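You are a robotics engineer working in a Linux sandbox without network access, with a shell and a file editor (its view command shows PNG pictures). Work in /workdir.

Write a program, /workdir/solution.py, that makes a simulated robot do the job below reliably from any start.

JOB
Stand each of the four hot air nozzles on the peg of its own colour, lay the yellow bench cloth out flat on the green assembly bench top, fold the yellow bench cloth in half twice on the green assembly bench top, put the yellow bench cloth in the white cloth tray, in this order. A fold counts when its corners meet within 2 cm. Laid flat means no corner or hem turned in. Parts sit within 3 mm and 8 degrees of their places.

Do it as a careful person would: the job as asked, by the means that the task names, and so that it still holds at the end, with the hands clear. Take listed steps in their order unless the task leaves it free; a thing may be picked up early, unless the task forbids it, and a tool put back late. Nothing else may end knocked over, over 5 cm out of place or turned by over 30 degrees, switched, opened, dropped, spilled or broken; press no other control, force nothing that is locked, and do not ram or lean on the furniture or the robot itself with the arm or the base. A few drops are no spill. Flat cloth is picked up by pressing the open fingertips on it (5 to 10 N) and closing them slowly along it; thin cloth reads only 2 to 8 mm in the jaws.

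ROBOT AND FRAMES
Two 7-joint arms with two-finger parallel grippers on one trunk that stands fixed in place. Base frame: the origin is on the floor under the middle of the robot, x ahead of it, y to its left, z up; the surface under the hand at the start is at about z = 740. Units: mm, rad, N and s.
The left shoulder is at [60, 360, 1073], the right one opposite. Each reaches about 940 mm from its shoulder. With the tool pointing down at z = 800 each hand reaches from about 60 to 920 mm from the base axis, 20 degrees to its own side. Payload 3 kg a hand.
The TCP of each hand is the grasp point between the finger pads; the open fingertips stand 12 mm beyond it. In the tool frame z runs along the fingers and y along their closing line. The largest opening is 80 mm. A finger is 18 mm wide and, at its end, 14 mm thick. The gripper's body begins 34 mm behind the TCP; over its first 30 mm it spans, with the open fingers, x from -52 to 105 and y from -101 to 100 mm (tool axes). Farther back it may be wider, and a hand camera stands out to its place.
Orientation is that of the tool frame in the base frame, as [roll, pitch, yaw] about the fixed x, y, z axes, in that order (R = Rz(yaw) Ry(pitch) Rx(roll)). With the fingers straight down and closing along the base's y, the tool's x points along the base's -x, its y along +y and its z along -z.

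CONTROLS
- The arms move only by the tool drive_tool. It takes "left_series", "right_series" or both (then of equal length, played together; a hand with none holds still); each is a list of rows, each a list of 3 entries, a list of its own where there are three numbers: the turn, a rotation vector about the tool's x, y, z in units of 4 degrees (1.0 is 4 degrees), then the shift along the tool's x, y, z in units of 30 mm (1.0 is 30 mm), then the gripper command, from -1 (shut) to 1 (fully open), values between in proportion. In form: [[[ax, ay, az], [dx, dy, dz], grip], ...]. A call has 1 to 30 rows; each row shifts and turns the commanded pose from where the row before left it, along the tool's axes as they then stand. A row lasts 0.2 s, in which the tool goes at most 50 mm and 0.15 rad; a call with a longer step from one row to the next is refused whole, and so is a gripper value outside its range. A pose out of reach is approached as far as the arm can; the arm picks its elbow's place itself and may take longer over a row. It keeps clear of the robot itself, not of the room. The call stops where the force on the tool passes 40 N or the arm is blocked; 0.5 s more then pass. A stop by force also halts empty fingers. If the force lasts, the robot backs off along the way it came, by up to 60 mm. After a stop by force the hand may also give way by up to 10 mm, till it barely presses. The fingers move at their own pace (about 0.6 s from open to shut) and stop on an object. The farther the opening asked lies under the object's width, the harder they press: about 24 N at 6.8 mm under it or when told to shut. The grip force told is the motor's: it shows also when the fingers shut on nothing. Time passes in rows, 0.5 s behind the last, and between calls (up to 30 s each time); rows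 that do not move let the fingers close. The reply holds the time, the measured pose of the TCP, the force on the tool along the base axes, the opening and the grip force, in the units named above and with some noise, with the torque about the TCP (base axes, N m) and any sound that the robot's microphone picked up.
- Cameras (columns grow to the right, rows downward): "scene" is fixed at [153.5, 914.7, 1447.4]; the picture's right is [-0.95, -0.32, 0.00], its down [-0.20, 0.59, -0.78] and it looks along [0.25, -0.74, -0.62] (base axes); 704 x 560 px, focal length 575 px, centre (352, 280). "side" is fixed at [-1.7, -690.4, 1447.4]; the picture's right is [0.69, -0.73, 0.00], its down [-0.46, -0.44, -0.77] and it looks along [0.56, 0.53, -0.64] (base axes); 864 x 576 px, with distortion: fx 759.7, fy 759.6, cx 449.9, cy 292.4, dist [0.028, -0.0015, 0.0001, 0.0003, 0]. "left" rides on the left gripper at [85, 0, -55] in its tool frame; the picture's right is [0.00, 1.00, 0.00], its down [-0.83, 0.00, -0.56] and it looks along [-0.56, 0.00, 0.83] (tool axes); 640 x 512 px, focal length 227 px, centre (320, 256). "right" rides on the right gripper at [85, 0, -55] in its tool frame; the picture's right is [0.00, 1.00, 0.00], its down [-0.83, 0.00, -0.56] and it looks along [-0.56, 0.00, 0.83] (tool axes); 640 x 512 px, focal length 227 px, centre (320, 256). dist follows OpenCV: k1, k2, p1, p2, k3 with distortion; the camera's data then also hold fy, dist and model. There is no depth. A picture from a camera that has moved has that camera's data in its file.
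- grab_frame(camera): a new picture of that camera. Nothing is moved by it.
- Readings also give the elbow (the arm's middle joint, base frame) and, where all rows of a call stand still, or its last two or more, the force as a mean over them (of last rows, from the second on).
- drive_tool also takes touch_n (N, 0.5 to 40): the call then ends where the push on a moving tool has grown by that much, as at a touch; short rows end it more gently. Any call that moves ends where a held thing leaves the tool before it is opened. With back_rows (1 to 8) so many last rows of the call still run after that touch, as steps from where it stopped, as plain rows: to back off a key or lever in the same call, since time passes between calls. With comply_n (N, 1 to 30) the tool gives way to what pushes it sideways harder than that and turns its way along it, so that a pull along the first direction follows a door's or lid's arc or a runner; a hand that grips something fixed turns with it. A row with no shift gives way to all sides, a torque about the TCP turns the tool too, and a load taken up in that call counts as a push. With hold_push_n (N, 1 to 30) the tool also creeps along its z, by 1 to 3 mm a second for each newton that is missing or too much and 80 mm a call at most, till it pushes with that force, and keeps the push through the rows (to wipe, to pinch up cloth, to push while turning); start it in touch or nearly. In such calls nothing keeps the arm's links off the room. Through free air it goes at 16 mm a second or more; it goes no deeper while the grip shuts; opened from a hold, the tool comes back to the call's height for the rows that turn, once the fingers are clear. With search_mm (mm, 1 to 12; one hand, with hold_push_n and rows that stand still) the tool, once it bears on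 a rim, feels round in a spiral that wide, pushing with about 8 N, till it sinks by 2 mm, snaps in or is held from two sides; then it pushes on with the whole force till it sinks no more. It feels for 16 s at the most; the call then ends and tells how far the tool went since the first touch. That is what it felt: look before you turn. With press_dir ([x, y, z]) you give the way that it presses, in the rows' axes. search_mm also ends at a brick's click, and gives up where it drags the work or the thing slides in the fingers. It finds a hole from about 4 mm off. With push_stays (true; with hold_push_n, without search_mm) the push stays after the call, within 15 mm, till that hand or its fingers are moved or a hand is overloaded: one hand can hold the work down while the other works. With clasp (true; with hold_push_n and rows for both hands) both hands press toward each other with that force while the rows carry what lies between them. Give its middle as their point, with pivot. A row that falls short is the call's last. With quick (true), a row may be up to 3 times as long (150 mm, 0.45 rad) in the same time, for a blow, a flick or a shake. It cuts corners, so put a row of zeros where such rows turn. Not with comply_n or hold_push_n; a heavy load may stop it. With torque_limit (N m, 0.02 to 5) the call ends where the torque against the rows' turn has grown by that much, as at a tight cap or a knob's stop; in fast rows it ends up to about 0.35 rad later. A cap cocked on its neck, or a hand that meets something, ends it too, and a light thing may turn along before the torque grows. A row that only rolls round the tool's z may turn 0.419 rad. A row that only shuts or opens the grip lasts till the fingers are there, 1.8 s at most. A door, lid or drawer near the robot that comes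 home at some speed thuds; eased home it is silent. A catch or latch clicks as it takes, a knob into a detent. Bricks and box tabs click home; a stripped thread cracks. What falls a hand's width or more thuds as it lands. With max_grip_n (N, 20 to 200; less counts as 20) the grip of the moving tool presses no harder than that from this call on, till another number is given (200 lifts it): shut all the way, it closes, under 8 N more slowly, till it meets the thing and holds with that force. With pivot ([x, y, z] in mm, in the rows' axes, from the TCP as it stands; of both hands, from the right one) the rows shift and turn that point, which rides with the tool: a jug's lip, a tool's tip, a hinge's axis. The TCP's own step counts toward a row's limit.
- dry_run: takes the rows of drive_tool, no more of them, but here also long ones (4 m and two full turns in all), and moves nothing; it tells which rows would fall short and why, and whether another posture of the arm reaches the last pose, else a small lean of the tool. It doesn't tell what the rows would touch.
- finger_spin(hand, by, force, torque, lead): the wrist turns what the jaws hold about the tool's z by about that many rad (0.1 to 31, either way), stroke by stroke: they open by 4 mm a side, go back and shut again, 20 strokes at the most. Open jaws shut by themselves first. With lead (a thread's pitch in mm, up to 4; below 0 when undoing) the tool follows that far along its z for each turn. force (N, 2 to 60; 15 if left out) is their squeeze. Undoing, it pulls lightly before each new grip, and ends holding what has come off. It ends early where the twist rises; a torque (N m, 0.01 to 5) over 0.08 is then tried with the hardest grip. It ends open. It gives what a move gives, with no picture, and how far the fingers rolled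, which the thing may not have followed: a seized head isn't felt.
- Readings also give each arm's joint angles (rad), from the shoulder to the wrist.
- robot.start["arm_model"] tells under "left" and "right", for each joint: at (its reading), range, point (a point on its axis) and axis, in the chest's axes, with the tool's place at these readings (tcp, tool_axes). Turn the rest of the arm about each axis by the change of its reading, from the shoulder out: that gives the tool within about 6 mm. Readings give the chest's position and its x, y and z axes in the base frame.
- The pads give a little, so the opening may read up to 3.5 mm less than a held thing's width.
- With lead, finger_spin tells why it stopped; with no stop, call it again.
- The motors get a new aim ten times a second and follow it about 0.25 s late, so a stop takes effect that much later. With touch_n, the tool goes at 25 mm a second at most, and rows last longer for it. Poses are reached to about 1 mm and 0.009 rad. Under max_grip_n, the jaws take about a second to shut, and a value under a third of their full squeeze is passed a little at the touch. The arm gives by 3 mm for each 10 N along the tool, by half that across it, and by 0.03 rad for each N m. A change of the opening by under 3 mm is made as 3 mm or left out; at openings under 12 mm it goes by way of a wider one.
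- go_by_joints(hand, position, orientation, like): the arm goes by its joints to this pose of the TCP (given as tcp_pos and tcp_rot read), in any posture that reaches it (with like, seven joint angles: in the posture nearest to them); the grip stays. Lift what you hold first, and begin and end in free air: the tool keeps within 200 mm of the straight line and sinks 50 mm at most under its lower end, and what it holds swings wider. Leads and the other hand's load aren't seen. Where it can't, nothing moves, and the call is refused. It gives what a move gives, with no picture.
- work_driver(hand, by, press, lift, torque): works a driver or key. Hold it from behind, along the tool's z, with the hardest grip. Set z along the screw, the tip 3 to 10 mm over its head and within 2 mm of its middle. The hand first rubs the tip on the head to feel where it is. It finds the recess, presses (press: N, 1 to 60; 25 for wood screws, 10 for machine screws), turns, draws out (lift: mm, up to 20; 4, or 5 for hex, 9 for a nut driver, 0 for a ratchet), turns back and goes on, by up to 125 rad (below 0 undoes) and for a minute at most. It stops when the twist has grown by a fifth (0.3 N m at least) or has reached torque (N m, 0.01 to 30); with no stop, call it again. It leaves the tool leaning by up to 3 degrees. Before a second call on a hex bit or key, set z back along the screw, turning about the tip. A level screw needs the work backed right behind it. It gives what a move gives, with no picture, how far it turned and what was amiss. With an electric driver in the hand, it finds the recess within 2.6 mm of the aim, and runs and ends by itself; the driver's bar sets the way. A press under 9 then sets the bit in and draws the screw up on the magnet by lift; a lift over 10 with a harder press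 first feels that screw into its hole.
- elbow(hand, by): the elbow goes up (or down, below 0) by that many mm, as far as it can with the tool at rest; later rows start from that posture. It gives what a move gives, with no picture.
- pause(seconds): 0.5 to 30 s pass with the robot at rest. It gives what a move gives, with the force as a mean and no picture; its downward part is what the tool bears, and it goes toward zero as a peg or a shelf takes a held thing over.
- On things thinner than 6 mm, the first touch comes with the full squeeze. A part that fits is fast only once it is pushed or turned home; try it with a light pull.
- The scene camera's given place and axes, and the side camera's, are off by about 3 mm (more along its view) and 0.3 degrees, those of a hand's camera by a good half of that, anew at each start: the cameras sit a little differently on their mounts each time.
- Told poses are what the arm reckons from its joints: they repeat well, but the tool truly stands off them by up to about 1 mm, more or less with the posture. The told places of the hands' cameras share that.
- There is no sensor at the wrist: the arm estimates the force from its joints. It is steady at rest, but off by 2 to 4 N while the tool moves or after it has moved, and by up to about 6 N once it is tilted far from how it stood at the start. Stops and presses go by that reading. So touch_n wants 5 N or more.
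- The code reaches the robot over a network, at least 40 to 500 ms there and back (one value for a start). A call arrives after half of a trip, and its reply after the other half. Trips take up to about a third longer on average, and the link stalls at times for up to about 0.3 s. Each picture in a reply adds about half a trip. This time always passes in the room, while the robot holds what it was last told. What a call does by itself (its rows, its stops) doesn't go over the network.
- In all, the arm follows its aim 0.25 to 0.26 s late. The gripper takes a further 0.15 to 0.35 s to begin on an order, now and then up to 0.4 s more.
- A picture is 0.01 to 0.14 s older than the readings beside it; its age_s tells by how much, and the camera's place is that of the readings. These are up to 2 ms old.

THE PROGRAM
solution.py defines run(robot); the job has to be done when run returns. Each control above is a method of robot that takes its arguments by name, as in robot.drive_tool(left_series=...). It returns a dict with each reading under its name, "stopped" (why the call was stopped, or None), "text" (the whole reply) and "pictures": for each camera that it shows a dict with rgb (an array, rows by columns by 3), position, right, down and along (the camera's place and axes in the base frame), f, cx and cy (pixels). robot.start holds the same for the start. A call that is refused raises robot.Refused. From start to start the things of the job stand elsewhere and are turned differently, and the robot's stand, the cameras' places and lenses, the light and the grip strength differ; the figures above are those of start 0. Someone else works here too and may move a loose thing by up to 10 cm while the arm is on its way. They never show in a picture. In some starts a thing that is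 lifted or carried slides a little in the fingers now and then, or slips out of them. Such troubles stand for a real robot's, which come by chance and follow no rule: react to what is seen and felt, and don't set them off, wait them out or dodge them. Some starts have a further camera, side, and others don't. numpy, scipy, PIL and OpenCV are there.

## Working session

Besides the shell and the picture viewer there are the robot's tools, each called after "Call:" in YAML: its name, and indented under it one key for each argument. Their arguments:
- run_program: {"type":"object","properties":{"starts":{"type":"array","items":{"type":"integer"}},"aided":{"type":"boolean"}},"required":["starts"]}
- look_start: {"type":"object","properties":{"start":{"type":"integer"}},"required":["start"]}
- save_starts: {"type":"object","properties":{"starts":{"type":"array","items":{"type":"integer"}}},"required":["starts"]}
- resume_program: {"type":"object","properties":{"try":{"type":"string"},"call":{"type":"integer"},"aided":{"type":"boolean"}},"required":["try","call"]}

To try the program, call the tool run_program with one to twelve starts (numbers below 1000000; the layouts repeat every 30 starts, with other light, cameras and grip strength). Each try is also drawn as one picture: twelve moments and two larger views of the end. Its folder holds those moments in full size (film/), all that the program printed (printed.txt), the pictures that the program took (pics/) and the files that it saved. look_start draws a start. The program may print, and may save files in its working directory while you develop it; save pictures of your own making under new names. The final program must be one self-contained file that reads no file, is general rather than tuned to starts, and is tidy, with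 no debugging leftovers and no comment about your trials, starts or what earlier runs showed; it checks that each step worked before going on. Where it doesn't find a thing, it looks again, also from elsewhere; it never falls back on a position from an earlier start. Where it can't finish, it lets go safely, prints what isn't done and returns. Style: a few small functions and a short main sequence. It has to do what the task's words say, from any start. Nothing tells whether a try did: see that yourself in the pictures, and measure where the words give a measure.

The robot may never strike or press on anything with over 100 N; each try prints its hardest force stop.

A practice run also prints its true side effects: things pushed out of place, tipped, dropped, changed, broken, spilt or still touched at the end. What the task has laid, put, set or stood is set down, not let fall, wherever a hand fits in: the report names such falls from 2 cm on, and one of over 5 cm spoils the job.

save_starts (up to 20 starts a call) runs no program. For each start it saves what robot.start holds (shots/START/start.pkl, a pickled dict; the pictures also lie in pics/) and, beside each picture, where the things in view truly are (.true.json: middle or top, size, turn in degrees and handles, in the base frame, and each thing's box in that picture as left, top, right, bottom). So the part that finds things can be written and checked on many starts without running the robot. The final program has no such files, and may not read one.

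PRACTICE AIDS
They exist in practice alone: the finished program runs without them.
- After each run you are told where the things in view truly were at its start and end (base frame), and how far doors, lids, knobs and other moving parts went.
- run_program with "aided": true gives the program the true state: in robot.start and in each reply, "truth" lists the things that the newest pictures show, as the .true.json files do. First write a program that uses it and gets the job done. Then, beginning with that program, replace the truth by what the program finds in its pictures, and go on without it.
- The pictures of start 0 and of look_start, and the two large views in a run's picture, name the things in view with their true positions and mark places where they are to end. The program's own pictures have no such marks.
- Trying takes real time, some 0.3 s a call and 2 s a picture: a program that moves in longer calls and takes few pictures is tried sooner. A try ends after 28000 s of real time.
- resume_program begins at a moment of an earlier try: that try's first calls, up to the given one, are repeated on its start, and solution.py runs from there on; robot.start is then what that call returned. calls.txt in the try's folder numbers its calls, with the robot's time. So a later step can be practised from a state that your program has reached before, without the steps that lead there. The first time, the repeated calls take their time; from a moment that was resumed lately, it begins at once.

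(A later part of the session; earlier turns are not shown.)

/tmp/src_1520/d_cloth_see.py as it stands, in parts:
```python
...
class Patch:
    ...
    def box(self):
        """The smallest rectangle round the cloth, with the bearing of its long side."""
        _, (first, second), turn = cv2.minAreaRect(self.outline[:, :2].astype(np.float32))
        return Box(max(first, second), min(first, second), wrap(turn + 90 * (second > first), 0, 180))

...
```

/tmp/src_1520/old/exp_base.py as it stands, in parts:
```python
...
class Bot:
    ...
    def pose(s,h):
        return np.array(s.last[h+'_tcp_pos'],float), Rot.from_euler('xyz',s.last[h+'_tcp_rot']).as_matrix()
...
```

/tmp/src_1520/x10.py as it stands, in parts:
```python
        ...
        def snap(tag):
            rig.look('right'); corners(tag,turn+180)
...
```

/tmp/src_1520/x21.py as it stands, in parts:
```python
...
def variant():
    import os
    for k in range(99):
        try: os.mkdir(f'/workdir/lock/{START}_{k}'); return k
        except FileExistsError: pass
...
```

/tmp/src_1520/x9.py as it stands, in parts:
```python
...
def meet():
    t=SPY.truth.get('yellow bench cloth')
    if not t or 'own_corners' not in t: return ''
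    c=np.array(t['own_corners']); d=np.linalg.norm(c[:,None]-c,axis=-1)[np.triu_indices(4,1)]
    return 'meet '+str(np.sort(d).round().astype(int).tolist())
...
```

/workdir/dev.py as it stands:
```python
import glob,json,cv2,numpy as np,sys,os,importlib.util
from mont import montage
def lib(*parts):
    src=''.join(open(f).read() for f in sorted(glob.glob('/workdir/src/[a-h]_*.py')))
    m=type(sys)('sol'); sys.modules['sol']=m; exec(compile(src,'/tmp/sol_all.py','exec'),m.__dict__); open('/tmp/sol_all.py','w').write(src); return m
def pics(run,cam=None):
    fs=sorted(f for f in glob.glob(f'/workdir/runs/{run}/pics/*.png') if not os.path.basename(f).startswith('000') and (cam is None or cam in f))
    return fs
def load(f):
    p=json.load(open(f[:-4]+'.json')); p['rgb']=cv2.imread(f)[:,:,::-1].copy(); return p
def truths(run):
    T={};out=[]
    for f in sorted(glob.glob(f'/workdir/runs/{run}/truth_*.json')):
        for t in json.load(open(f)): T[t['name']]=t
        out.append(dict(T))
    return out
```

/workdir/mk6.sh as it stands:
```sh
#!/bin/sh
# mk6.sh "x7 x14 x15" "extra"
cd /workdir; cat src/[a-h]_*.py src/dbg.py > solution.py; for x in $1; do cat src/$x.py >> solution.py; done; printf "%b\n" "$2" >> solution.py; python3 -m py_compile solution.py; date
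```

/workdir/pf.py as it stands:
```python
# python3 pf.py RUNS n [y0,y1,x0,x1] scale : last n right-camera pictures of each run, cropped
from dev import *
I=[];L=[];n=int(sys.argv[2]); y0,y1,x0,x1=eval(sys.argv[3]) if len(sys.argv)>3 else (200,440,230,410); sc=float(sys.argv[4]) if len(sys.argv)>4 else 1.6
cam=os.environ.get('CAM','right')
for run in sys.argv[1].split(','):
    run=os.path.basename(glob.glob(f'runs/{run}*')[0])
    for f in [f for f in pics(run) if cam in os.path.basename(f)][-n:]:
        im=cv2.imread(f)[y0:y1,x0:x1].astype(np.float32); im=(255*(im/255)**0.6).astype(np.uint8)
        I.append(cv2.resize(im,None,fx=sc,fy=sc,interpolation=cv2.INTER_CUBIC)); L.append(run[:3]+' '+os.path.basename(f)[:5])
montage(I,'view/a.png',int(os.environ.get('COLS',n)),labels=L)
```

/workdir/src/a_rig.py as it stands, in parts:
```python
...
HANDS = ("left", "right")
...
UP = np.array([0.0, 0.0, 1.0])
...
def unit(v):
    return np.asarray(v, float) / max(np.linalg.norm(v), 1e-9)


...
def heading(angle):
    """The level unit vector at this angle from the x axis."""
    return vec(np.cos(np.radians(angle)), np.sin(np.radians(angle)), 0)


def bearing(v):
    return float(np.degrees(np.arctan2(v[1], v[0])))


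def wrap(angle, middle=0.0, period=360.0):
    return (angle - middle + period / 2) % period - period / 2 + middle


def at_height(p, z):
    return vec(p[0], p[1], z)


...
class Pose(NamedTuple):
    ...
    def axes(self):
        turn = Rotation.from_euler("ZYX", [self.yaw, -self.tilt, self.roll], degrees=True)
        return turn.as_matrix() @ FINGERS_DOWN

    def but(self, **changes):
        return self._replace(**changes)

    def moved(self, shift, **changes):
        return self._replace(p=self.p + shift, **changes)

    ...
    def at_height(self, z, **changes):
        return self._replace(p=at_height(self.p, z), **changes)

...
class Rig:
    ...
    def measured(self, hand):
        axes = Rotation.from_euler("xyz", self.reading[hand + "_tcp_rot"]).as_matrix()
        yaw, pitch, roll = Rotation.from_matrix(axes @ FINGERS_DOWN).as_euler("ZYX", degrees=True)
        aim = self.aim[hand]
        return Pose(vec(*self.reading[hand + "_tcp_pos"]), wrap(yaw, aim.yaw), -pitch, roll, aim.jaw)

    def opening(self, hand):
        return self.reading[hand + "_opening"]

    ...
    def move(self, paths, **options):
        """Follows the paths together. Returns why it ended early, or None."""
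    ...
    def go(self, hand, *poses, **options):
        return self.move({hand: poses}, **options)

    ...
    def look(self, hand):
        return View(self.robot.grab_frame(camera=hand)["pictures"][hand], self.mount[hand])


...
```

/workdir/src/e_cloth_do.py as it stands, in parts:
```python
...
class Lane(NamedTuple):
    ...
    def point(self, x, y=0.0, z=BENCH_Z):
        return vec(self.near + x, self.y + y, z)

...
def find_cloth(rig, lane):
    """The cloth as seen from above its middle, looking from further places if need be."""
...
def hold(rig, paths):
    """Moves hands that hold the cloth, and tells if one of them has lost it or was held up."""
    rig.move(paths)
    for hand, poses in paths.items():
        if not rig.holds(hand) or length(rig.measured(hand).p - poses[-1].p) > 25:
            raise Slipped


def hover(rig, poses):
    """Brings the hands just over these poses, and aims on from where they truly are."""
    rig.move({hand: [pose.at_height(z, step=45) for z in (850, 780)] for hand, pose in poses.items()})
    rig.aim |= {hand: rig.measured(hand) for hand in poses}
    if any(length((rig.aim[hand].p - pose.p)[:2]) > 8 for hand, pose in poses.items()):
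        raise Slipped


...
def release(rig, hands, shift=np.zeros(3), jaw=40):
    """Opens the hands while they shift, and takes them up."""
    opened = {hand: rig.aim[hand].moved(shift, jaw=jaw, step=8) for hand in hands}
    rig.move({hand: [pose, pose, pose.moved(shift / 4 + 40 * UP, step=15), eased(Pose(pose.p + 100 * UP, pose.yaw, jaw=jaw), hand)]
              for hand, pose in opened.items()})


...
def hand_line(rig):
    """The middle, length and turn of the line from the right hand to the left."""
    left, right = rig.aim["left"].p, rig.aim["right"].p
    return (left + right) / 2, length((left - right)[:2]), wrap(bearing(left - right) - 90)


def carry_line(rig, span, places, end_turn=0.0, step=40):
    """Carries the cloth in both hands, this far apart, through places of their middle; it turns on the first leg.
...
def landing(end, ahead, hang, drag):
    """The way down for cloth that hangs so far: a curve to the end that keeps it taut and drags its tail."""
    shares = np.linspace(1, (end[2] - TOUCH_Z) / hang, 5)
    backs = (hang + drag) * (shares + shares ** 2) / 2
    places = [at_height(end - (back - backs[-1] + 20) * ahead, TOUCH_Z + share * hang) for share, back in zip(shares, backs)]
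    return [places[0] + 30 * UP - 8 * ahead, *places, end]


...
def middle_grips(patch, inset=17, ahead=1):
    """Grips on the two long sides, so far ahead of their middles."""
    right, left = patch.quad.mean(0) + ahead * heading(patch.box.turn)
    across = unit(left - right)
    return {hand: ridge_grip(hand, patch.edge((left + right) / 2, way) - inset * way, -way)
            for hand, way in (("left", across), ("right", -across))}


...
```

```bash
cd /workdir; cat > src/x32.py <<'EOF'
AMONG=(3,)
def rel(tag,patch):
    c=np.array(SPY.truth['yellow bench cloth']['own_corners']); a=heading(wrap(patch.box.turn+90,45,180)); b=np.cross(UP,a)
    print(tag,np.round(patch.box),str(((c-at_height(c.mean(0),740))@np.array([a,b,UP]).T).round().astype(int).tolist()).replace(', ',','),meet())
def finish(rig,lane,t,more=3):
    s=lambda tag:snap(rig,tag,t,hand_line(rig)[0])
    hold(rig, {hand: [rig.aim[hand].moved(25 * UP, step=13)] for hand in HANDS}); rig.aim |= {hand: rig.measured(hand) for hand in HANDS}; rig.look('right')
    middle, span, turn = hand_line(rig)
    places = landing(lane.point(280, 15, 765), heading(30), 150, 50)
    carry_line(rig, span+more, [at_height(middle, places[0][2])], turn, 30); s('hung')
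    carry_line(rig, span+more, places, 30, 30)
    release(rig, HANDS, 8 * heading(30)); patch=find_cloth(rig,lane); rel('fold2',patch); return patch
def shut(rig,hand,push=7):
    rig.go(hand,*[rig.aim[hand]]*4,*[rig.aim[hand].but(jaw=0)]*3,hold_push_n=push)
def fold3(rig,lane,patch,mode='drag',first=14,back=16,second=3,tilt=0,push=7,jaw=36,more=3,pj=36):
    l=middle_grips(patch,12,0)['left']; e=middle_grips(patch,0,0)['right'].pose; way=unit(l.pose.p-e.p); t=bearing(way)-90; m=(l.pose.p+e.p)/2
    s=lambda tag:snap(rig,tag,t,m); r=e.moved(first*way,jaw=pj)
    hover(rig,{'left':l.pose,'right':r}); s('at'); rig.move({'left':[l.pose.at_height(760,step=8)],'right':[r.at_height(760,step=8)]},touch_n=12)
    if mode=='drag':
        p=rig.aim['right']; rig.go('right',*[p]*4,p.moved(back*way,step=4),hold_push_n=5); ups=[rig.aim['right'].at_height(766)]
    else:
        shut(rig,'right'); print('first',rig.opening('right')); p=r.at_height(759,jaw=0,step=5); ups=[p,p.moved(back*way),*[p.moved(back*way,jaw=jaw)]*2]
    g=e.moved(second*way,jaw=jaw,tilt=tilt,step=8).at_height(762+tilt/8)
    rig.go('right',*ups,g,g); s('peeled')
    shut(rig,'right',push); s('got'); shut(rig,'left')
    return finish(rig,lane,t,more)
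def experiment(rig,lane,patch):
    f,w=V[variant()]; print(f.__name__,w); f(rig,lane,patch,**w)
EOF
rm -rf lock/*; ./mk6.sh "x7 x21 x32" "V=[(fold3,dict()),(fold3,dict(mode='pinch'))]"
```

```text
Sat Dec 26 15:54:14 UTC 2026
```

Call:
resume_program:
  try: "088_start3"
  call: 94
  aided: true

```text
start 3: the program ran to its end; ended at 266 s after 18 calls; force stops 0; side effects: none; picture: runs/112_start3/film.png
truly, at the start (base frame, mm): fine nozzle middle [532.0, -395.0, 769.0], turned 90.0 degrees; small nozzle middle [430.0, -433.0, 751.0], turned 159.0 degrees; medium nozzle middle [526.0, -256.0, 769.0], turned -178.0 degrees; wide nozzle middle [398.0, -306.0, 752.0], turned 128.0 degrees; yellow bench cloth middle [518.0, 77.0, 763.0], its own corners [[576.0, 89.0, 741.0], [587.0, 11.0, 757.0], [440.0, 18.0, 742.0], [519.0, 198.0, 741.0]], 16% lying open; green assembly bench top top [700.0, 60.0, 740.0], turned -90.0 degrees; white cloth tray top [596.0, 397.0, 744.0], turned 88.0 degrees; nozzle rack middle [585.0, -300.0, 760.0], turned -90.0 degrees; nozzle panel middle [535.0, -300.0, 744.0], turned -90.0 degrees; cloth tray middle [596.0, 397.0, 755.0], turned -92.0 degrees
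truly, at the end (base frame, mm): fine nozzle middle [532.0, -395.0, 769.0], turned 90.0 degrees; small nozzle middle [430.0, -433.0, 751.0], turned 159.0 degrees; medium nozzle middle [526.0, -256.0, 769.0], turned -178.0 degrees; wide nozzle middle [398.0, -306.0, 752.0], turned 128.0 degrees; yellow bench cloth middle [594.0, 35.0, 749.0], its own corners [[583.0, -83.0, 745.0], [587.0, -87.0, 741.0], [595.0, -80.0, 741.0], [589.0, -77.0, 748.0]], 26% lying open; green assembly bench top top [700.0, 60.0, 740.0], turned -90.0 degrees; white cloth tray top [596.0, 397.0, 744.0], turned 88.0 degrees; nozzle panel middle [535.0, -300.0, 744.0], turned -90.0 degrees; nozzle rack middle [585.0, -300.0, 760.0], turned -90.0 degrees
fold3 {}
at [[-148,-89,1],[150,-94,3],[151,-97,8],[-146,-93,3]] 35.6 35.9
peeled [[-146,-88,1],[148,-92,3],[148,-94,8],[-140,-92,3]] 35.6 35.9
got [[-139,-92,1],[137,-99,3],[136,-102,6],[-126,-98,2]] 35.6 3.8
hung [[-6,-91,39],[2,-97,39],[11,-95,46],[-14,-91,51]] 1.6 1.9
fold2 [212. 162. -57.] [[-5,2,5],[-4,-4,1],[6,-2,1],[3,4,8]] meet [7, 9, 10, 11, 12, 13]
```

Call:
resume_program:
  try: "088_start3"
  call: 94
  aided: true

```text
start 3: the program ran to its end; ended at 267 s after 18 calls; force stops 0; side effects: none; picture: runs/113_start3/film.png
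truly, at the start (base frame, mm): fine nozzle middle [532.0, -395.0, 769.0], turned 90.0 degrees; small nozzle middle [430.0, -433.0, 751.0], turned 159.0 degrees; medium nozzle middle [526.0, -256.0, 769.0], turned -178.0 degrees; wide nozzle middle [398.0, -306.0, 752.0], turned 128.0 degrees; yellow bench cloth middle [518.0, 77.0, 763.0], its own corners [[576.0, 89.0, 741.0], [587.0, 11.0, 757.0], [440.0, 18.0, 742.0], [519.0, 198.0, 741.0]], 16% lying open; green assembly bench top top [700.0, 60.0, 740.0], turned -90.0 degrees; white cloth tray top [596.0, 397.0, 744.0], turned 88.0 degrees; nozzle rack middle [585.0, -300.0, 760.0], turned -90.0 degrees; nozzle panel middle [535.0, -300.0, 744.0], turned -90.0 degrees; cloth tray middle [596.0, 397.0, 755.0], turned -92.0 degrees
truly, at the end (base frame, mm): fine nozzle middle [532.0, -395.0, 769.0], turned 90.0 degrees; small nozzle middle [430.0, -433.0, 751.0], turned 159.0 degrees; medium nozzle middle [526.0, -256.0, 769.0], turned -178.0 degrees; wide nozzle middle [398.0, -306.0, 752.0], turned 128.0 degrees; yellow bench cloth middle [558.0, 59.0, 751.0], its own corners [[470.0, -8.0, 741.0], [574.0, 90.0, 741.0], [595.0, -79.0, 741.0], [588.0, -79.0, 745.0]], 31% lying open; green assembly bench top top [700.0, 60.0, 740.0], turned -90.0 degrees; white cloth tray top [596.0, 397.0, 744.0], turned 88.0 degrees; nozzle panel middle [535.0, -300.0, 744.0], turned -90.0 degrees; nozzle rack middle [585.0, -300.0, 760.0], turned -90.0 degrees
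fold3 {'mode': 'pinch'}
at [[-147,-89,1],[150,-95,3],[151,-97,8],[-145,-93,3]] 35.6 35.9
first 2.4
peeled [[-143,-90,1],[146,-96,3],[125,-109,7],[-129,-95,4]] 35.6 36.2
got [[-144,-89,1],[146,-97,3],[125,-109,7],[-129,-96,4]] 35.6 2.2
hung [[-87,-2,2],[90,-1,5],[6,-88,46],[-3,-86,48]] 1.6 2.2
fold2 [261. 208. -57.] [[-67,56,1],[73,82,1],[0,-71,1],[-6,-67,5]] meet [8, 138, 143, 144, 170, 170]
```

```bash
cd /workdir; CAM=right COLS=5 python3 pf.py 112,113 5 130,400,160,480 1
```

```text
(no output)
```

View /workdir/view/a.png

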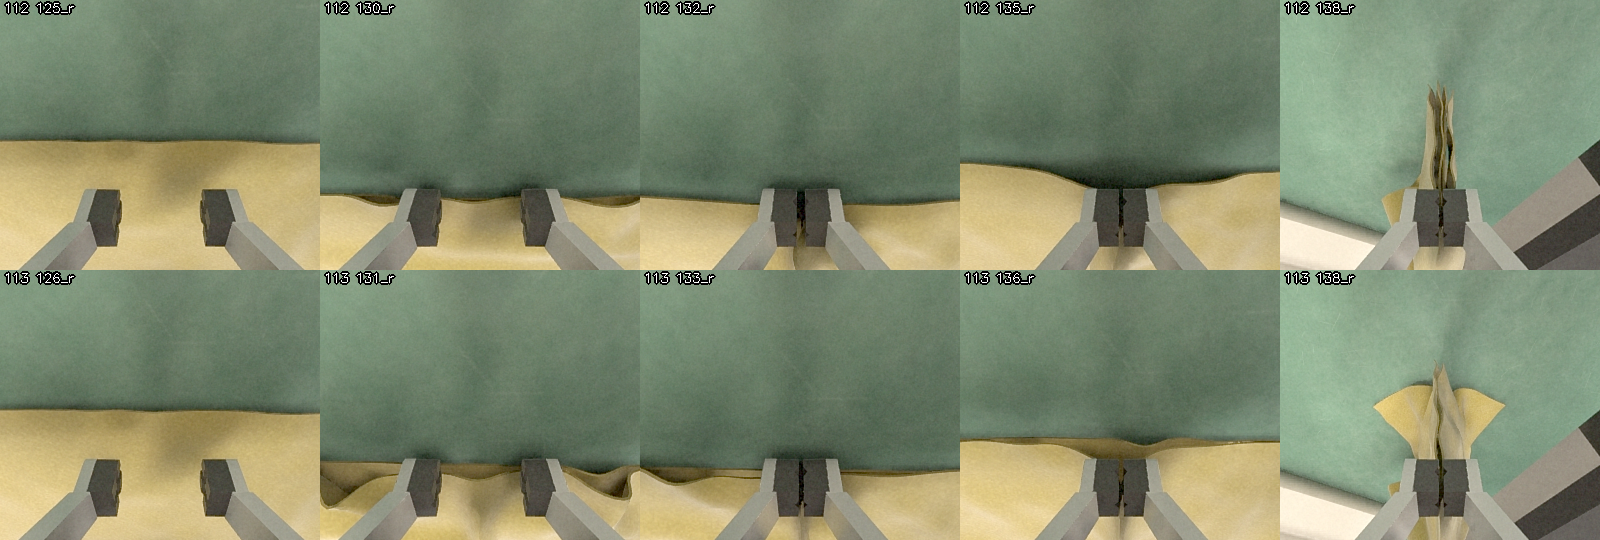

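```bash
cd /workdir; cat > src/x33.py <<'EOF'
def seps(rig):
    v=rig.look('right'); c=np.array(SPY.truth['yellow bench cloth']['own_corners']); a=heading(30)
    far=c@a>(c@a).mean(); pairs=[(0,1),(2,3)] if far[0]!=far[1] else [(0,3),(1,2)]
    return np.array([abs((c[i]-c[j])@a) for i,j in pairs]),v
def tipped(p,tilt):
    tip=p.p+12*p.axes[:,2]; q=p.but(tilt=tilt); return q.but(p=tip-12*q.axes[:,2])
def probe(rig,lane,patch,kinds):
    for pos,(name,o) in zip((0,-60,60,-30,30,-90,90,-45,45,0),kinds):
        e=middle_grips(patch,0,pos)['right'].pose; way=heading(e.yaw); jaw=o.get('jaw',36); push=o.get('push',7)
        g=tipped(e.moved(o.get('inset',3)*way,jaw=jaw),o.get('tilt',0))
        if rig.aim['right'].p[2]>800: hover(rig,{'right':g})
        else: rig.go('right',rig.aim['right'].at_height(775),g.at_height(775)); rig.aim['right']=rig.measured('right')
        rig.go('right',g.at_height(761,step=8)); d0,_=seps(rig); p=rig.aim['right']; rows=[p]*4
        if 'back' in o: p=p.moved(o['back']*way,step=4); rows.append(p)
        if 'rock' in o: p=tipped(p,o['rock']).but(step=8); rows.append(p)
        if o.get('slow'): rows+=[p.but(jaw=j) for j in np.arange(jaw-3.2,11,-3.2)]
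        rig.go('right',*rows,*[p.but(jaw=0)]*3,hold_push_n=push); d1,_=seps(rig)
        print(name,pos,'o',rig.opening('right'),'z',rig.reading['right_tcp_pos'][2],(d0-d1).round().astype(int).tolist(),end=' | ')
        p=rig.aim['right']; q=tipped(p,o.get('tilt',0)).moved(-o.get('back',0)*way,jaw=jaw+4,step=8)
        rig.go('right',*[p.but(jaw=jaw+4)]*2,q,hold_push_n=7)
A=('p3',{}); B=('rock',dict(back=10,rock=15,inset=3)); C=('slow12',dict(inset=12,slow=1)); D=('p12',dict(inset=12))
EOF
rm -rf lock/*; ./mk6.sh "x7 x21 x32 x33" "V=[(probe,dict(kinds=[A,B,C,B,A,A,B,C]))]"
```

```text
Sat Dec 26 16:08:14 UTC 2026
```

Call:
resume_program:
  try: "088_start3"
  call: 94
  aided: true

```text
start 3: the program ran to its end; ended at 321 s after 48 calls; force stops 0; side effects: bench cloth is still touched; picture: runs/114_start3/film.png
truly, at the start (base frame, mm): fine nozzle middle [532.0, -395.0, 769.0], turned 90.0 degrees; small nozzle middle [430.0, -433.0, 751.0], turned 159.0 degrees; medium nozzle middle [526.0, -256.0, 769.0], turned -178.0 degrees; wide nozzle middle [398.0, -306.0, 752.0], turned 128.0 degrees; yellow bench cloth middle [518.0, 77.0, 763.0], its own corners [[576.0, 89.0, 741.0], [587.0, 11.0, 757.0], [440.0, 18.0, 742.0], [519.0, 198.0, 741.0]], 16% lying open; green assembly bench top top [700.0, 60.0, 740.0], turned -90.0 degrees; white cloth tray top [596.0, 397.0, 744.0], turned 88.0 degrees; nozzle rack middle [585.0, -300.0, 760.0], turned -90.0 degrees; nozzle panel middle [535.0, -300.0, 744.0], turned -90.0 degrees; cloth tray middle [596.0, 397.0, 755.0], turned -92.0 degrees
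truly, at the end (base frame, mm): fine nozzle middle [532.0, -395.0, 769.0], turned 90.0 degrees; small nozzle middle [430.0, -433.0, 751.0], turned 159.0 degrees; medium nozzle middle [526.0, -256.0, 769.0], turned -178.0 degrees; wide nozzle middle [398.0, -306.0, 752.0], turned 128.0 degrees; yellow bench cloth middle [551.0, 35.0, 744.0], its own corners [[469.0, -111.0, 741.0], [724.0, 27.0, 744.0], [698.0, -27.0, 746.0], [503.0, -116.0, 745.0]], 50% lying open; green assembly bench top top [700.0, 60.0, 740.0], turned -90.0 degrees; white cloth tray top [596.0, 397.0, 744.0], turned 88.0 degrees; nozzle panel middle [535.0, -300.0, 744.0], turned -90.0 degrees; nozzle rack middle [585.0, -300.0, 760.0], turned -90.0 degrees
probe {'kinds': [('p3', {}), ('rock', {'back': 10, 'rock': 15, 'inset': 3}), ('slow12', {'inset': 12, 'slow': 1}), ('rock', {'back': 10, 'rock': 15, 'inset': 3}), ('p3', {}), ('p3', {}), ('rock', {'back': 10, 'rock': 15, 'inset': 3}), ('slow12', {'inset': 12, 'slow': 1})]}
p3 0 o 2.7 z 755.1 [8, 35] | rock -60 o 2.2 z 754.5 [2, 20] | slow12 60 o 2.4 z 755.3 [4, 37] | rock -30 o 3.2 z 755.0 [3, 36] | p3 30 o 2.7 z 755.0 [3, 19] | p3 -90 o 2.4 z 755.2 [0, 15] | rock 90 o 2.4 z 755.6 [1, 3] | slow12 -45 o 4.1 z 756.1 [3, 30] |
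```

```bash
cd /workdir; CAM=right COLS=4 python3 pf.py 114 16 250,400,140,500 1.1
```

```text
(no output)
```

View /workdir/view/a.png

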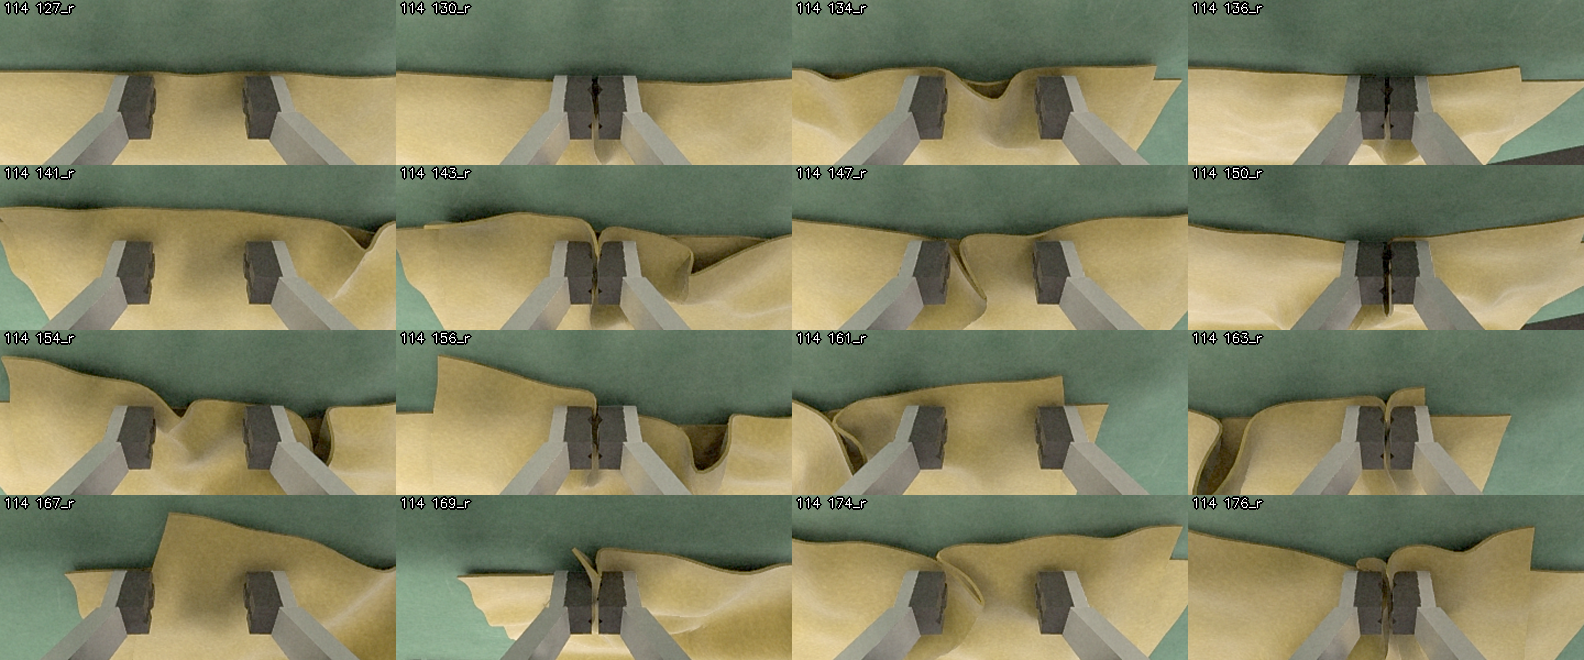

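```bash
cd /workdir; cat > src/x34.py <<'EOF'
def fold4(rig,lane,patch,first=2,back=15,tilt=15,jaw=36,j1=36,more=3,push=7,pre=0,ret=0):
    l=middle_grips(patch,12,0)['left']; e=middle_grips(patch,0,0)['right'].pose; way=unit(l.pose.p-e.p); t=bearing(way)-90; m=(l.pose.p+e.p)/2
    s=lambda tag:snap(rig,tag,t,m); r=tipped(e.moved(first*way,jaw=j1),pre)
    hover(rig,{'left':l.pose,'right':r}); rig.move({'left':[l.pose.at_height(760,step=8)],'right':[r.at_height(760,step=8)]},touch_n=12)
    shut(rig,'right'); s('first')
    p=rig.aim['right'].moved(5*UP,step=6); q=tipped(p.moved(back*way),tilt)
    rig.go('right',p,q); s('back')
    rig.go('right',*[q]*4,q.but(jaw=jaw),q.but(jaw=jaw),hold_push_n=push); s('open')
    shut(rig,'right',push); s('got'); shut(rig,'left')
    rig.go('right',tipped(rig.aim['right'].moved(4*UP),0).but(step=8))
    return finish(rig,lane,t,more)
EOF
rm -rf lock/*; ./mk6.sh "x7 x21 x32 x33 x34" "V=[(fold4,dict())]"
```

```text
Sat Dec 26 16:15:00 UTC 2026
```

Call:
resume_program:
  try: "088_start3"
  call: 94
  aided: true

```text
start 3: the program ran to its end; ended at 266 s after 21 calls; force stops 0; side effects: none; picture: runs/115_start3/film.png
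truly, at the start (base frame, mm): fine nozzle middle [532.0, -395.0, 769.0], turned 90.0 degrees; small nozzle middle [430.0, -433.0, 751.0], turned 159.0 degrees; medium nozzle middle [526.0, -256.0, 769.0], turned -178.0 degrees; wide nozzle middle [398.0, -306.0, 752.0], turned 128.0 degrees; yellow bench cloth middle [518.0, 77.0, 763.0], its own corners [[576.0, 89.0, 741.0], [587.0, 11.0, 757.0], [440.0, 18.0, 742.0], [519.0, 198.0, 741.0]], 16% lying open; green assembly bench top top [700.0, 60.0, 740.0], turned -90.0 degrees; white cloth tray top [596.0, 397.0, 744.0], turned 88.0 degrees; nozzle rack middle [585.0, -300.0, 760.0], turned -90.0 degrees; nozzle panel middle [535.0, -300.0, 744.0], turned -90.0 degrees; cloth tray middle [596.0, 397.0, 755.0], turned -92.0 degrees
truly, at the end (base frame, mm): fine nozzle middle [532.0, -395.0, 769.0], turned 90.0 degrees; small nozzle middle [430.0, -433.0, 751.0], turned 159.0 degrees; medium nozzle middle [526.0, -256.0, 769.0], turned -178.0 degrees; wide nozzle middle [398.0, -306.0, 752.0], turned 128.0 degrees; yellow bench cloth middle [606.0, 30.0, 748.0], its own corners [[593.0, -95.0, 744.0], [601.0, -94.0, 741.0], [609.0, -86.0, 741.0], [588.0, -81.0, 747.0]], 26% lying open; green assembly bench top top [700.0, 60.0, 740.0], turned -90.0 degrees; white cloth tray top [596.0, 397.0, 744.0], turned 88.0 degrees; nozzle panel middle [535.0, -300.0, 744.0], turned -90.0 degrees; nozzle rack middle [585.0, -300.0, 760.0], turned -90.0 degrees
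fold4 {}
first [[-147,-89,1],[147,-96,3],[134,-107,7],[-126,-102,2]] 35.6 1.9
back [[-147,-89,1],[146,-96,3],[130,-108,7],[-125,-101,3]] 35.6 1.9
open [[-147,-89,1],[147,-96,3],[131,-106,8],[-127,-99,4]] 35.6 35.4
got [[-135,-95,1],[134,-101,3],[122,-109,7],[-119,-102,3]] 35.6 2.7
hung [[7,-109,44],[14,-115,47],[20,-104,50],[-12,-99,51]] 1.4 2.7
fold2 [213. 157. -59.] [[-7,-3,4],[0,-6,1],[11,-3,1],[-4,12,7]] meet [9, 11, 15, 19, 19, 22]
```

```bash
cd /workdir; CAM=right COLS=3 python3 pf.py 115 6 220,400,160,480 1.5
```

```text
(no output)
```

View /workdir/view/a.png

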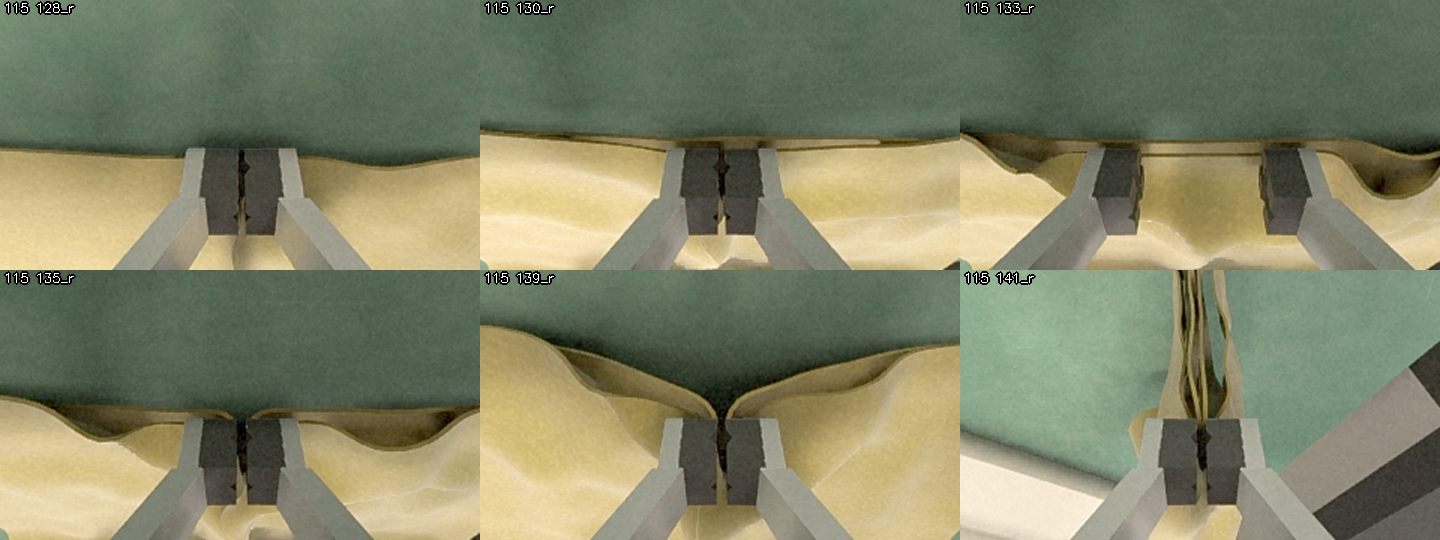

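```bash
cd /workdir; cat >> src/x34.py <<'EOF'
def fold5(rig,lane,patch,first=5,back=12,tilt=22,jaw=36,j1=36,more=3,push=7,rejaw=24,rez=757,inset=11,regrip=True):
    l=middle_grips(patch,12,0)['left']; e=middle_grips(patch,0,0)['right'].pose; way=unit(l.pose.p-e.p); t=bearing(way)-90; m=(l.pose.p+e.p)/2
    s=lambda tag:snap(rig,tag,t,m); r=e.moved(first*way,jaw=j1)
    hover(rig,{'left':l.pose,'right':r}); rig.move({'left':[l.pose.at_height(760,step=8)],'right':[r.at_height(760,step=8)]},touch_n=12)
    shut(rig,'right')
    p=rig.aim['right'].moved(5*UP,step=6); q=tipped(p.moved(back*way),tilt)
    rig.go('right',p,q,*[q]*4,q.but(jaw=jaw),q.but(jaw=jaw),hold_push_n=push) if 0 else rig.go('right',p,q)
    rig.go('right',*[q]*4,q.but(jaw=jaw),q.but(jaw=jaw),hold_push_n=push); s('open')
    shut(rig,'right',push); s('got')
    rig.go('right',tipped(rig.aim['right'].moved(5*UP),0).but(step=8)); rig.aim['right']=rig.measured('right')
    if regrip:
        g=e.moved(inset*way,jaw=rejaw,step=6).at_height(rez)
        rig.go('right',*[rig.aim['right'].but(jaw=rejaw)]*2,g,g); s('free'); rig.go('right',*[g.but(jaw=0)]*2); s('regrip')
    shut(rig,'left')
    return finish(rig,lane,t,more)
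EOF
rm -rf lock/*; ./mk6.sh "x7 x21 x32 x33 x34" "V=[(fold5,dict()),(fold5,dict(regrip=False,back=9,first=6,tilt=25))]"
```

```text
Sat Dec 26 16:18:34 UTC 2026
```

Call:
resume_program:
  try: "088_start3"
  call: 94
  aided: true

```text
start 3: the program ran to its end; ended at 269 s after 23 calls; force stops 0; side effects: none; picture: runs/116_start3/film.png
truly, at the start (base frame, mm): fine nozzle middle [532.0, -395.0, 769.0], turned 90.0 degrees; small nozzle middle [430.0, -433.0, 751.0], turned 159.0 degrees; medium nozzle middle [526.0, -256.0, 769.0], turned -178.0 degrees; wide nozzle middle [398.0, -306.0, 752.0], turned 128.0 degrees; yellow bench cloth middle [518.0, 77.0, 763.0], its own corners [[576.0, 89.0, 741.0], [587.0, 11.0, 757.0], [440.0, 18.0, 742.0], [519.0, 198.0, 741.0]], 16% lying open; green assembly bench top top [700.0, 60.0, 740.0], turned -90.0 degrees; white cloth tray top [596.0, 397.0, 744.0], turned 88.0 degrees; nozzle rack middle [585.0, -300.0, 760.0], turned -90.0 degrees; nozzle panel middle [535.0, -300.0, 744.0], turned -90.0 degrees; cloth tray middle [596.0, 397.0, 755.0], turned -92.0 degrees
truly, at the end (base frame, mm): fine nozzle middle [532.0, -395.0, 769.0], turned 90.0 degrees; small nozzle middle [430.0, -433.0, 751.0], turned 159.0 degrees; medium nozzle middle [526.0, -256.0, 769.0], turned -178.0 degrees; wide nozzle middle [398.0, -306.0, 752.0], turned 128.0 degrees; yellow bench cloth middle [562.0, 60.0, 751.0], its own corners [[466.0, -7.0, 742.0], [579.0, 96.0, 741.0], [589.0, -78.0, 741.0], [586.0, -76.0, 746.0]], 31% lying open; green assembly bench top top [700.0, 60.0, 740.0], turned -90.0 degrees; white cloth tray top [596.0, 397.0, 744.0], turned 88.0 degrees; nozzle panel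 middle [535.0, -300.0, 744.0], turned -90.0 degrees; nozzle rack middle [585.0, -300.0, 760.0], turned -90.0 degrees
fold5 {}
open [[-143,-90,1],[147,-95,3],[132,-105,8],[-129,-97,3]] 35.6 35.6
got [[-143,-90,1],[146,-96,3],[131,-106,6],[-128,-98,3]] 35.6 2.2
free [[-143,-90,1],[147,-95,3],[131,-106,8],[-129,-97,4]] 35.6 24.0
regrip [[-143,-90,1],[147,-95,3],[131,-106,8],[-129,-97,4]] 35.6 1.9
hung [[-85,-10,1],[89,-8,5],[9,-93,44],[-17,-93,48]] 1.6 1.9
fold2 [248. 220. -62.] [[-74,50,2],[74,88,1],[1,-70,1],[-1,-67,6]] meet [6, 138, 142, 153, 172, 174]
```

Call:
resume_program:
  try: "088_start3"
  call: 94
  aided: true

```text
start 3: the program ran to its end; ended at 267 s after 19 calls; force stops 0; side effects: none; picture: runs/117_start3/film.png
truly, at the start (base frame, mm): fine nozzle middle [532.0, -395.0, 769.0], turned 90.0 degrees; small nozzle middle [430.0, -433.0, 751.0], turned 159.0 degrees; medium nozzle middle [526.0, -256.0, 769.0], turned -178.0 degrees; wide nozzle middle [398.0, -306.0, 752.0], turned 128.0 degrees; yellow bench cloth middle [518.0, 77.0, 763.0], its own corners [[576.0, 89.0, 741.0], [587.0, 11.0, 757.0], [440.0, 18.0, 742.0], [519.0, 198.0, 741.0]], 16% lying open; green assembly bench top top [700.0, 60.0, 740.0], turned -90.0 degrees; white cloth tray top [596.0, 397.0, 744.0], turned 88.0 degrees; nozzle rack middle [585.0, -300.0, 760.0], turned -90.0 degrees; nozzle panel middle [535.0, -300.0, 744.0], turned -90.0 degrees; cloth tray middle [596.0, 397.0, 755.0], turned -92.0 degrees
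truly, at the end (base frame, mm): fine nozzle middle [532.0, -395.0, 769.0], turned 90.0 degrees; small nozzle middle [430.0, -433.0, 751.0], turned 159.0 degrees; medium nozzle middle [526.0, -256.0, 769.0], turned -178.0 degrees; wide nozzle middle [398.0, -306.0, 752.0], turned 128.0 degrees; yellow bench cloth middle [563.0, 56.0, 750.0], its own corners [[464.0, -4.0, 754.0], [567.0, 83.0, 741.0], [598.0, -83.0, 741.0], [590.0, -81.0, 745.0]], 32% lying open; green assembly bench top top [700.0, 60.0, 740.0], turned -90.0 degrees; white cloth tray top [596.0, 397.0, 744.0], turned 88.0 degrees; nozzle panel middle [535.0, -300.0, 744.0], turned -90.0 degrees; nozzle rack middle [585.0, -300.0, 760.0], turned -90.0 degrees
fold5 {'regrip': False, 'back': 9, 'first': 6, 'tilt': 25}
open [[-145,-89,1],[147,-95,3],[131,-107,8],[-131,-100,3]] 35.6 35.9
got [[-144,-89,1],[147,-95,3],[131,-108,7],[-128,-100,3]] 35.6 2.2
hung [[-84,-11,2],[85,-9,5],[7,-95,45],[-17,-94,47]] 1.6 2.2
fold2 [253. 222. -60.] [[-70,61,14],[63,84,1],[6,-75,1],[0,-69,5]] meet [9, 135, 148, 156, 166, 169]
```

```bash
cd /workdir; CAM=right COLS=4 python3 pf.py 116,117 6 220,400,160,480 1.2
```

```text
(no output)
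```

View /workdir/view/a.png

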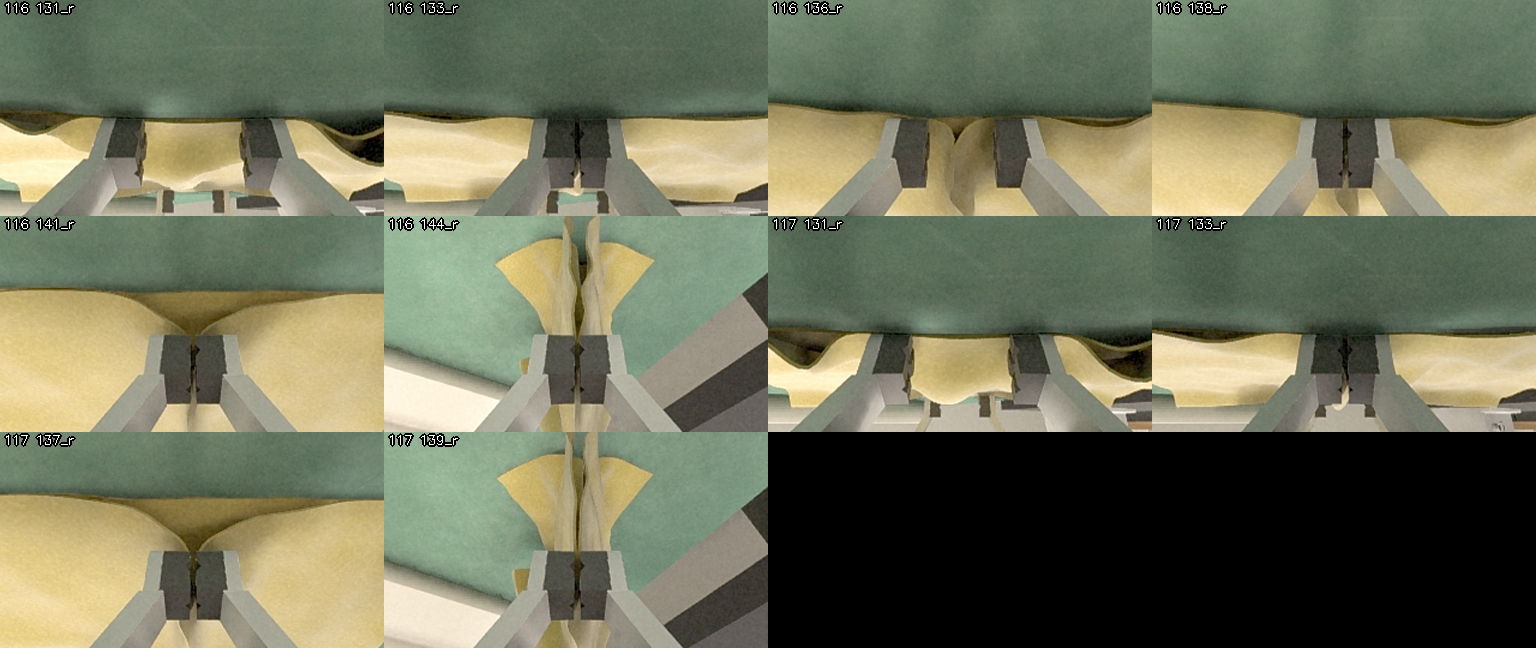

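```bash
cd /workdir; CAM=right COLS=3 python3 pf.py 091 3 60,430,80,560 1.1; grep -v pic runs/091_start16/log.txt | sed 's/ q\[[^]]*\]//g; s/^\[ *[0-9]*\] //' | cut -c1-150
```

```text
#1 t=151.0 drive  |r [600.8, -63.6, 849.0] F[-0.6, 0.8, -0.5] o43.9 
#2 t=152.4 drive  |r [601.3, -63.6, 779.1] F[-1.1, -0.4, 0.8] o43.9 
#3 t=153.6 drive  |r [602.8, -63.0, 759.9] F[-0.6, 1.4, 1.0] o43.9 
#5 t=155.3 drive  |r [603.5, -63.1, 780.5] F[-1.1, 0.9, 1.0] o43.9 
#6 t=156.7 drive  |r [602.0, -62.9, 759.4] F[-0.7, 0.1, 0.7] o43.9 
#7 t=159.5 drive  |r [594.6, -46.6, 754.9] F[-0.6, -4.0, 13.5] o3.0 
#8 t=160.5 drive  |r [591.5, -46.0, 772.2] F[-1.3, 1.8, -0.4] o3.0 
   NOTE p44:3
#10 t=162.4 drive  |r [591.9, -45.5, 810.4] F[-0.1, 0.9, -0.9] o3.0 
```

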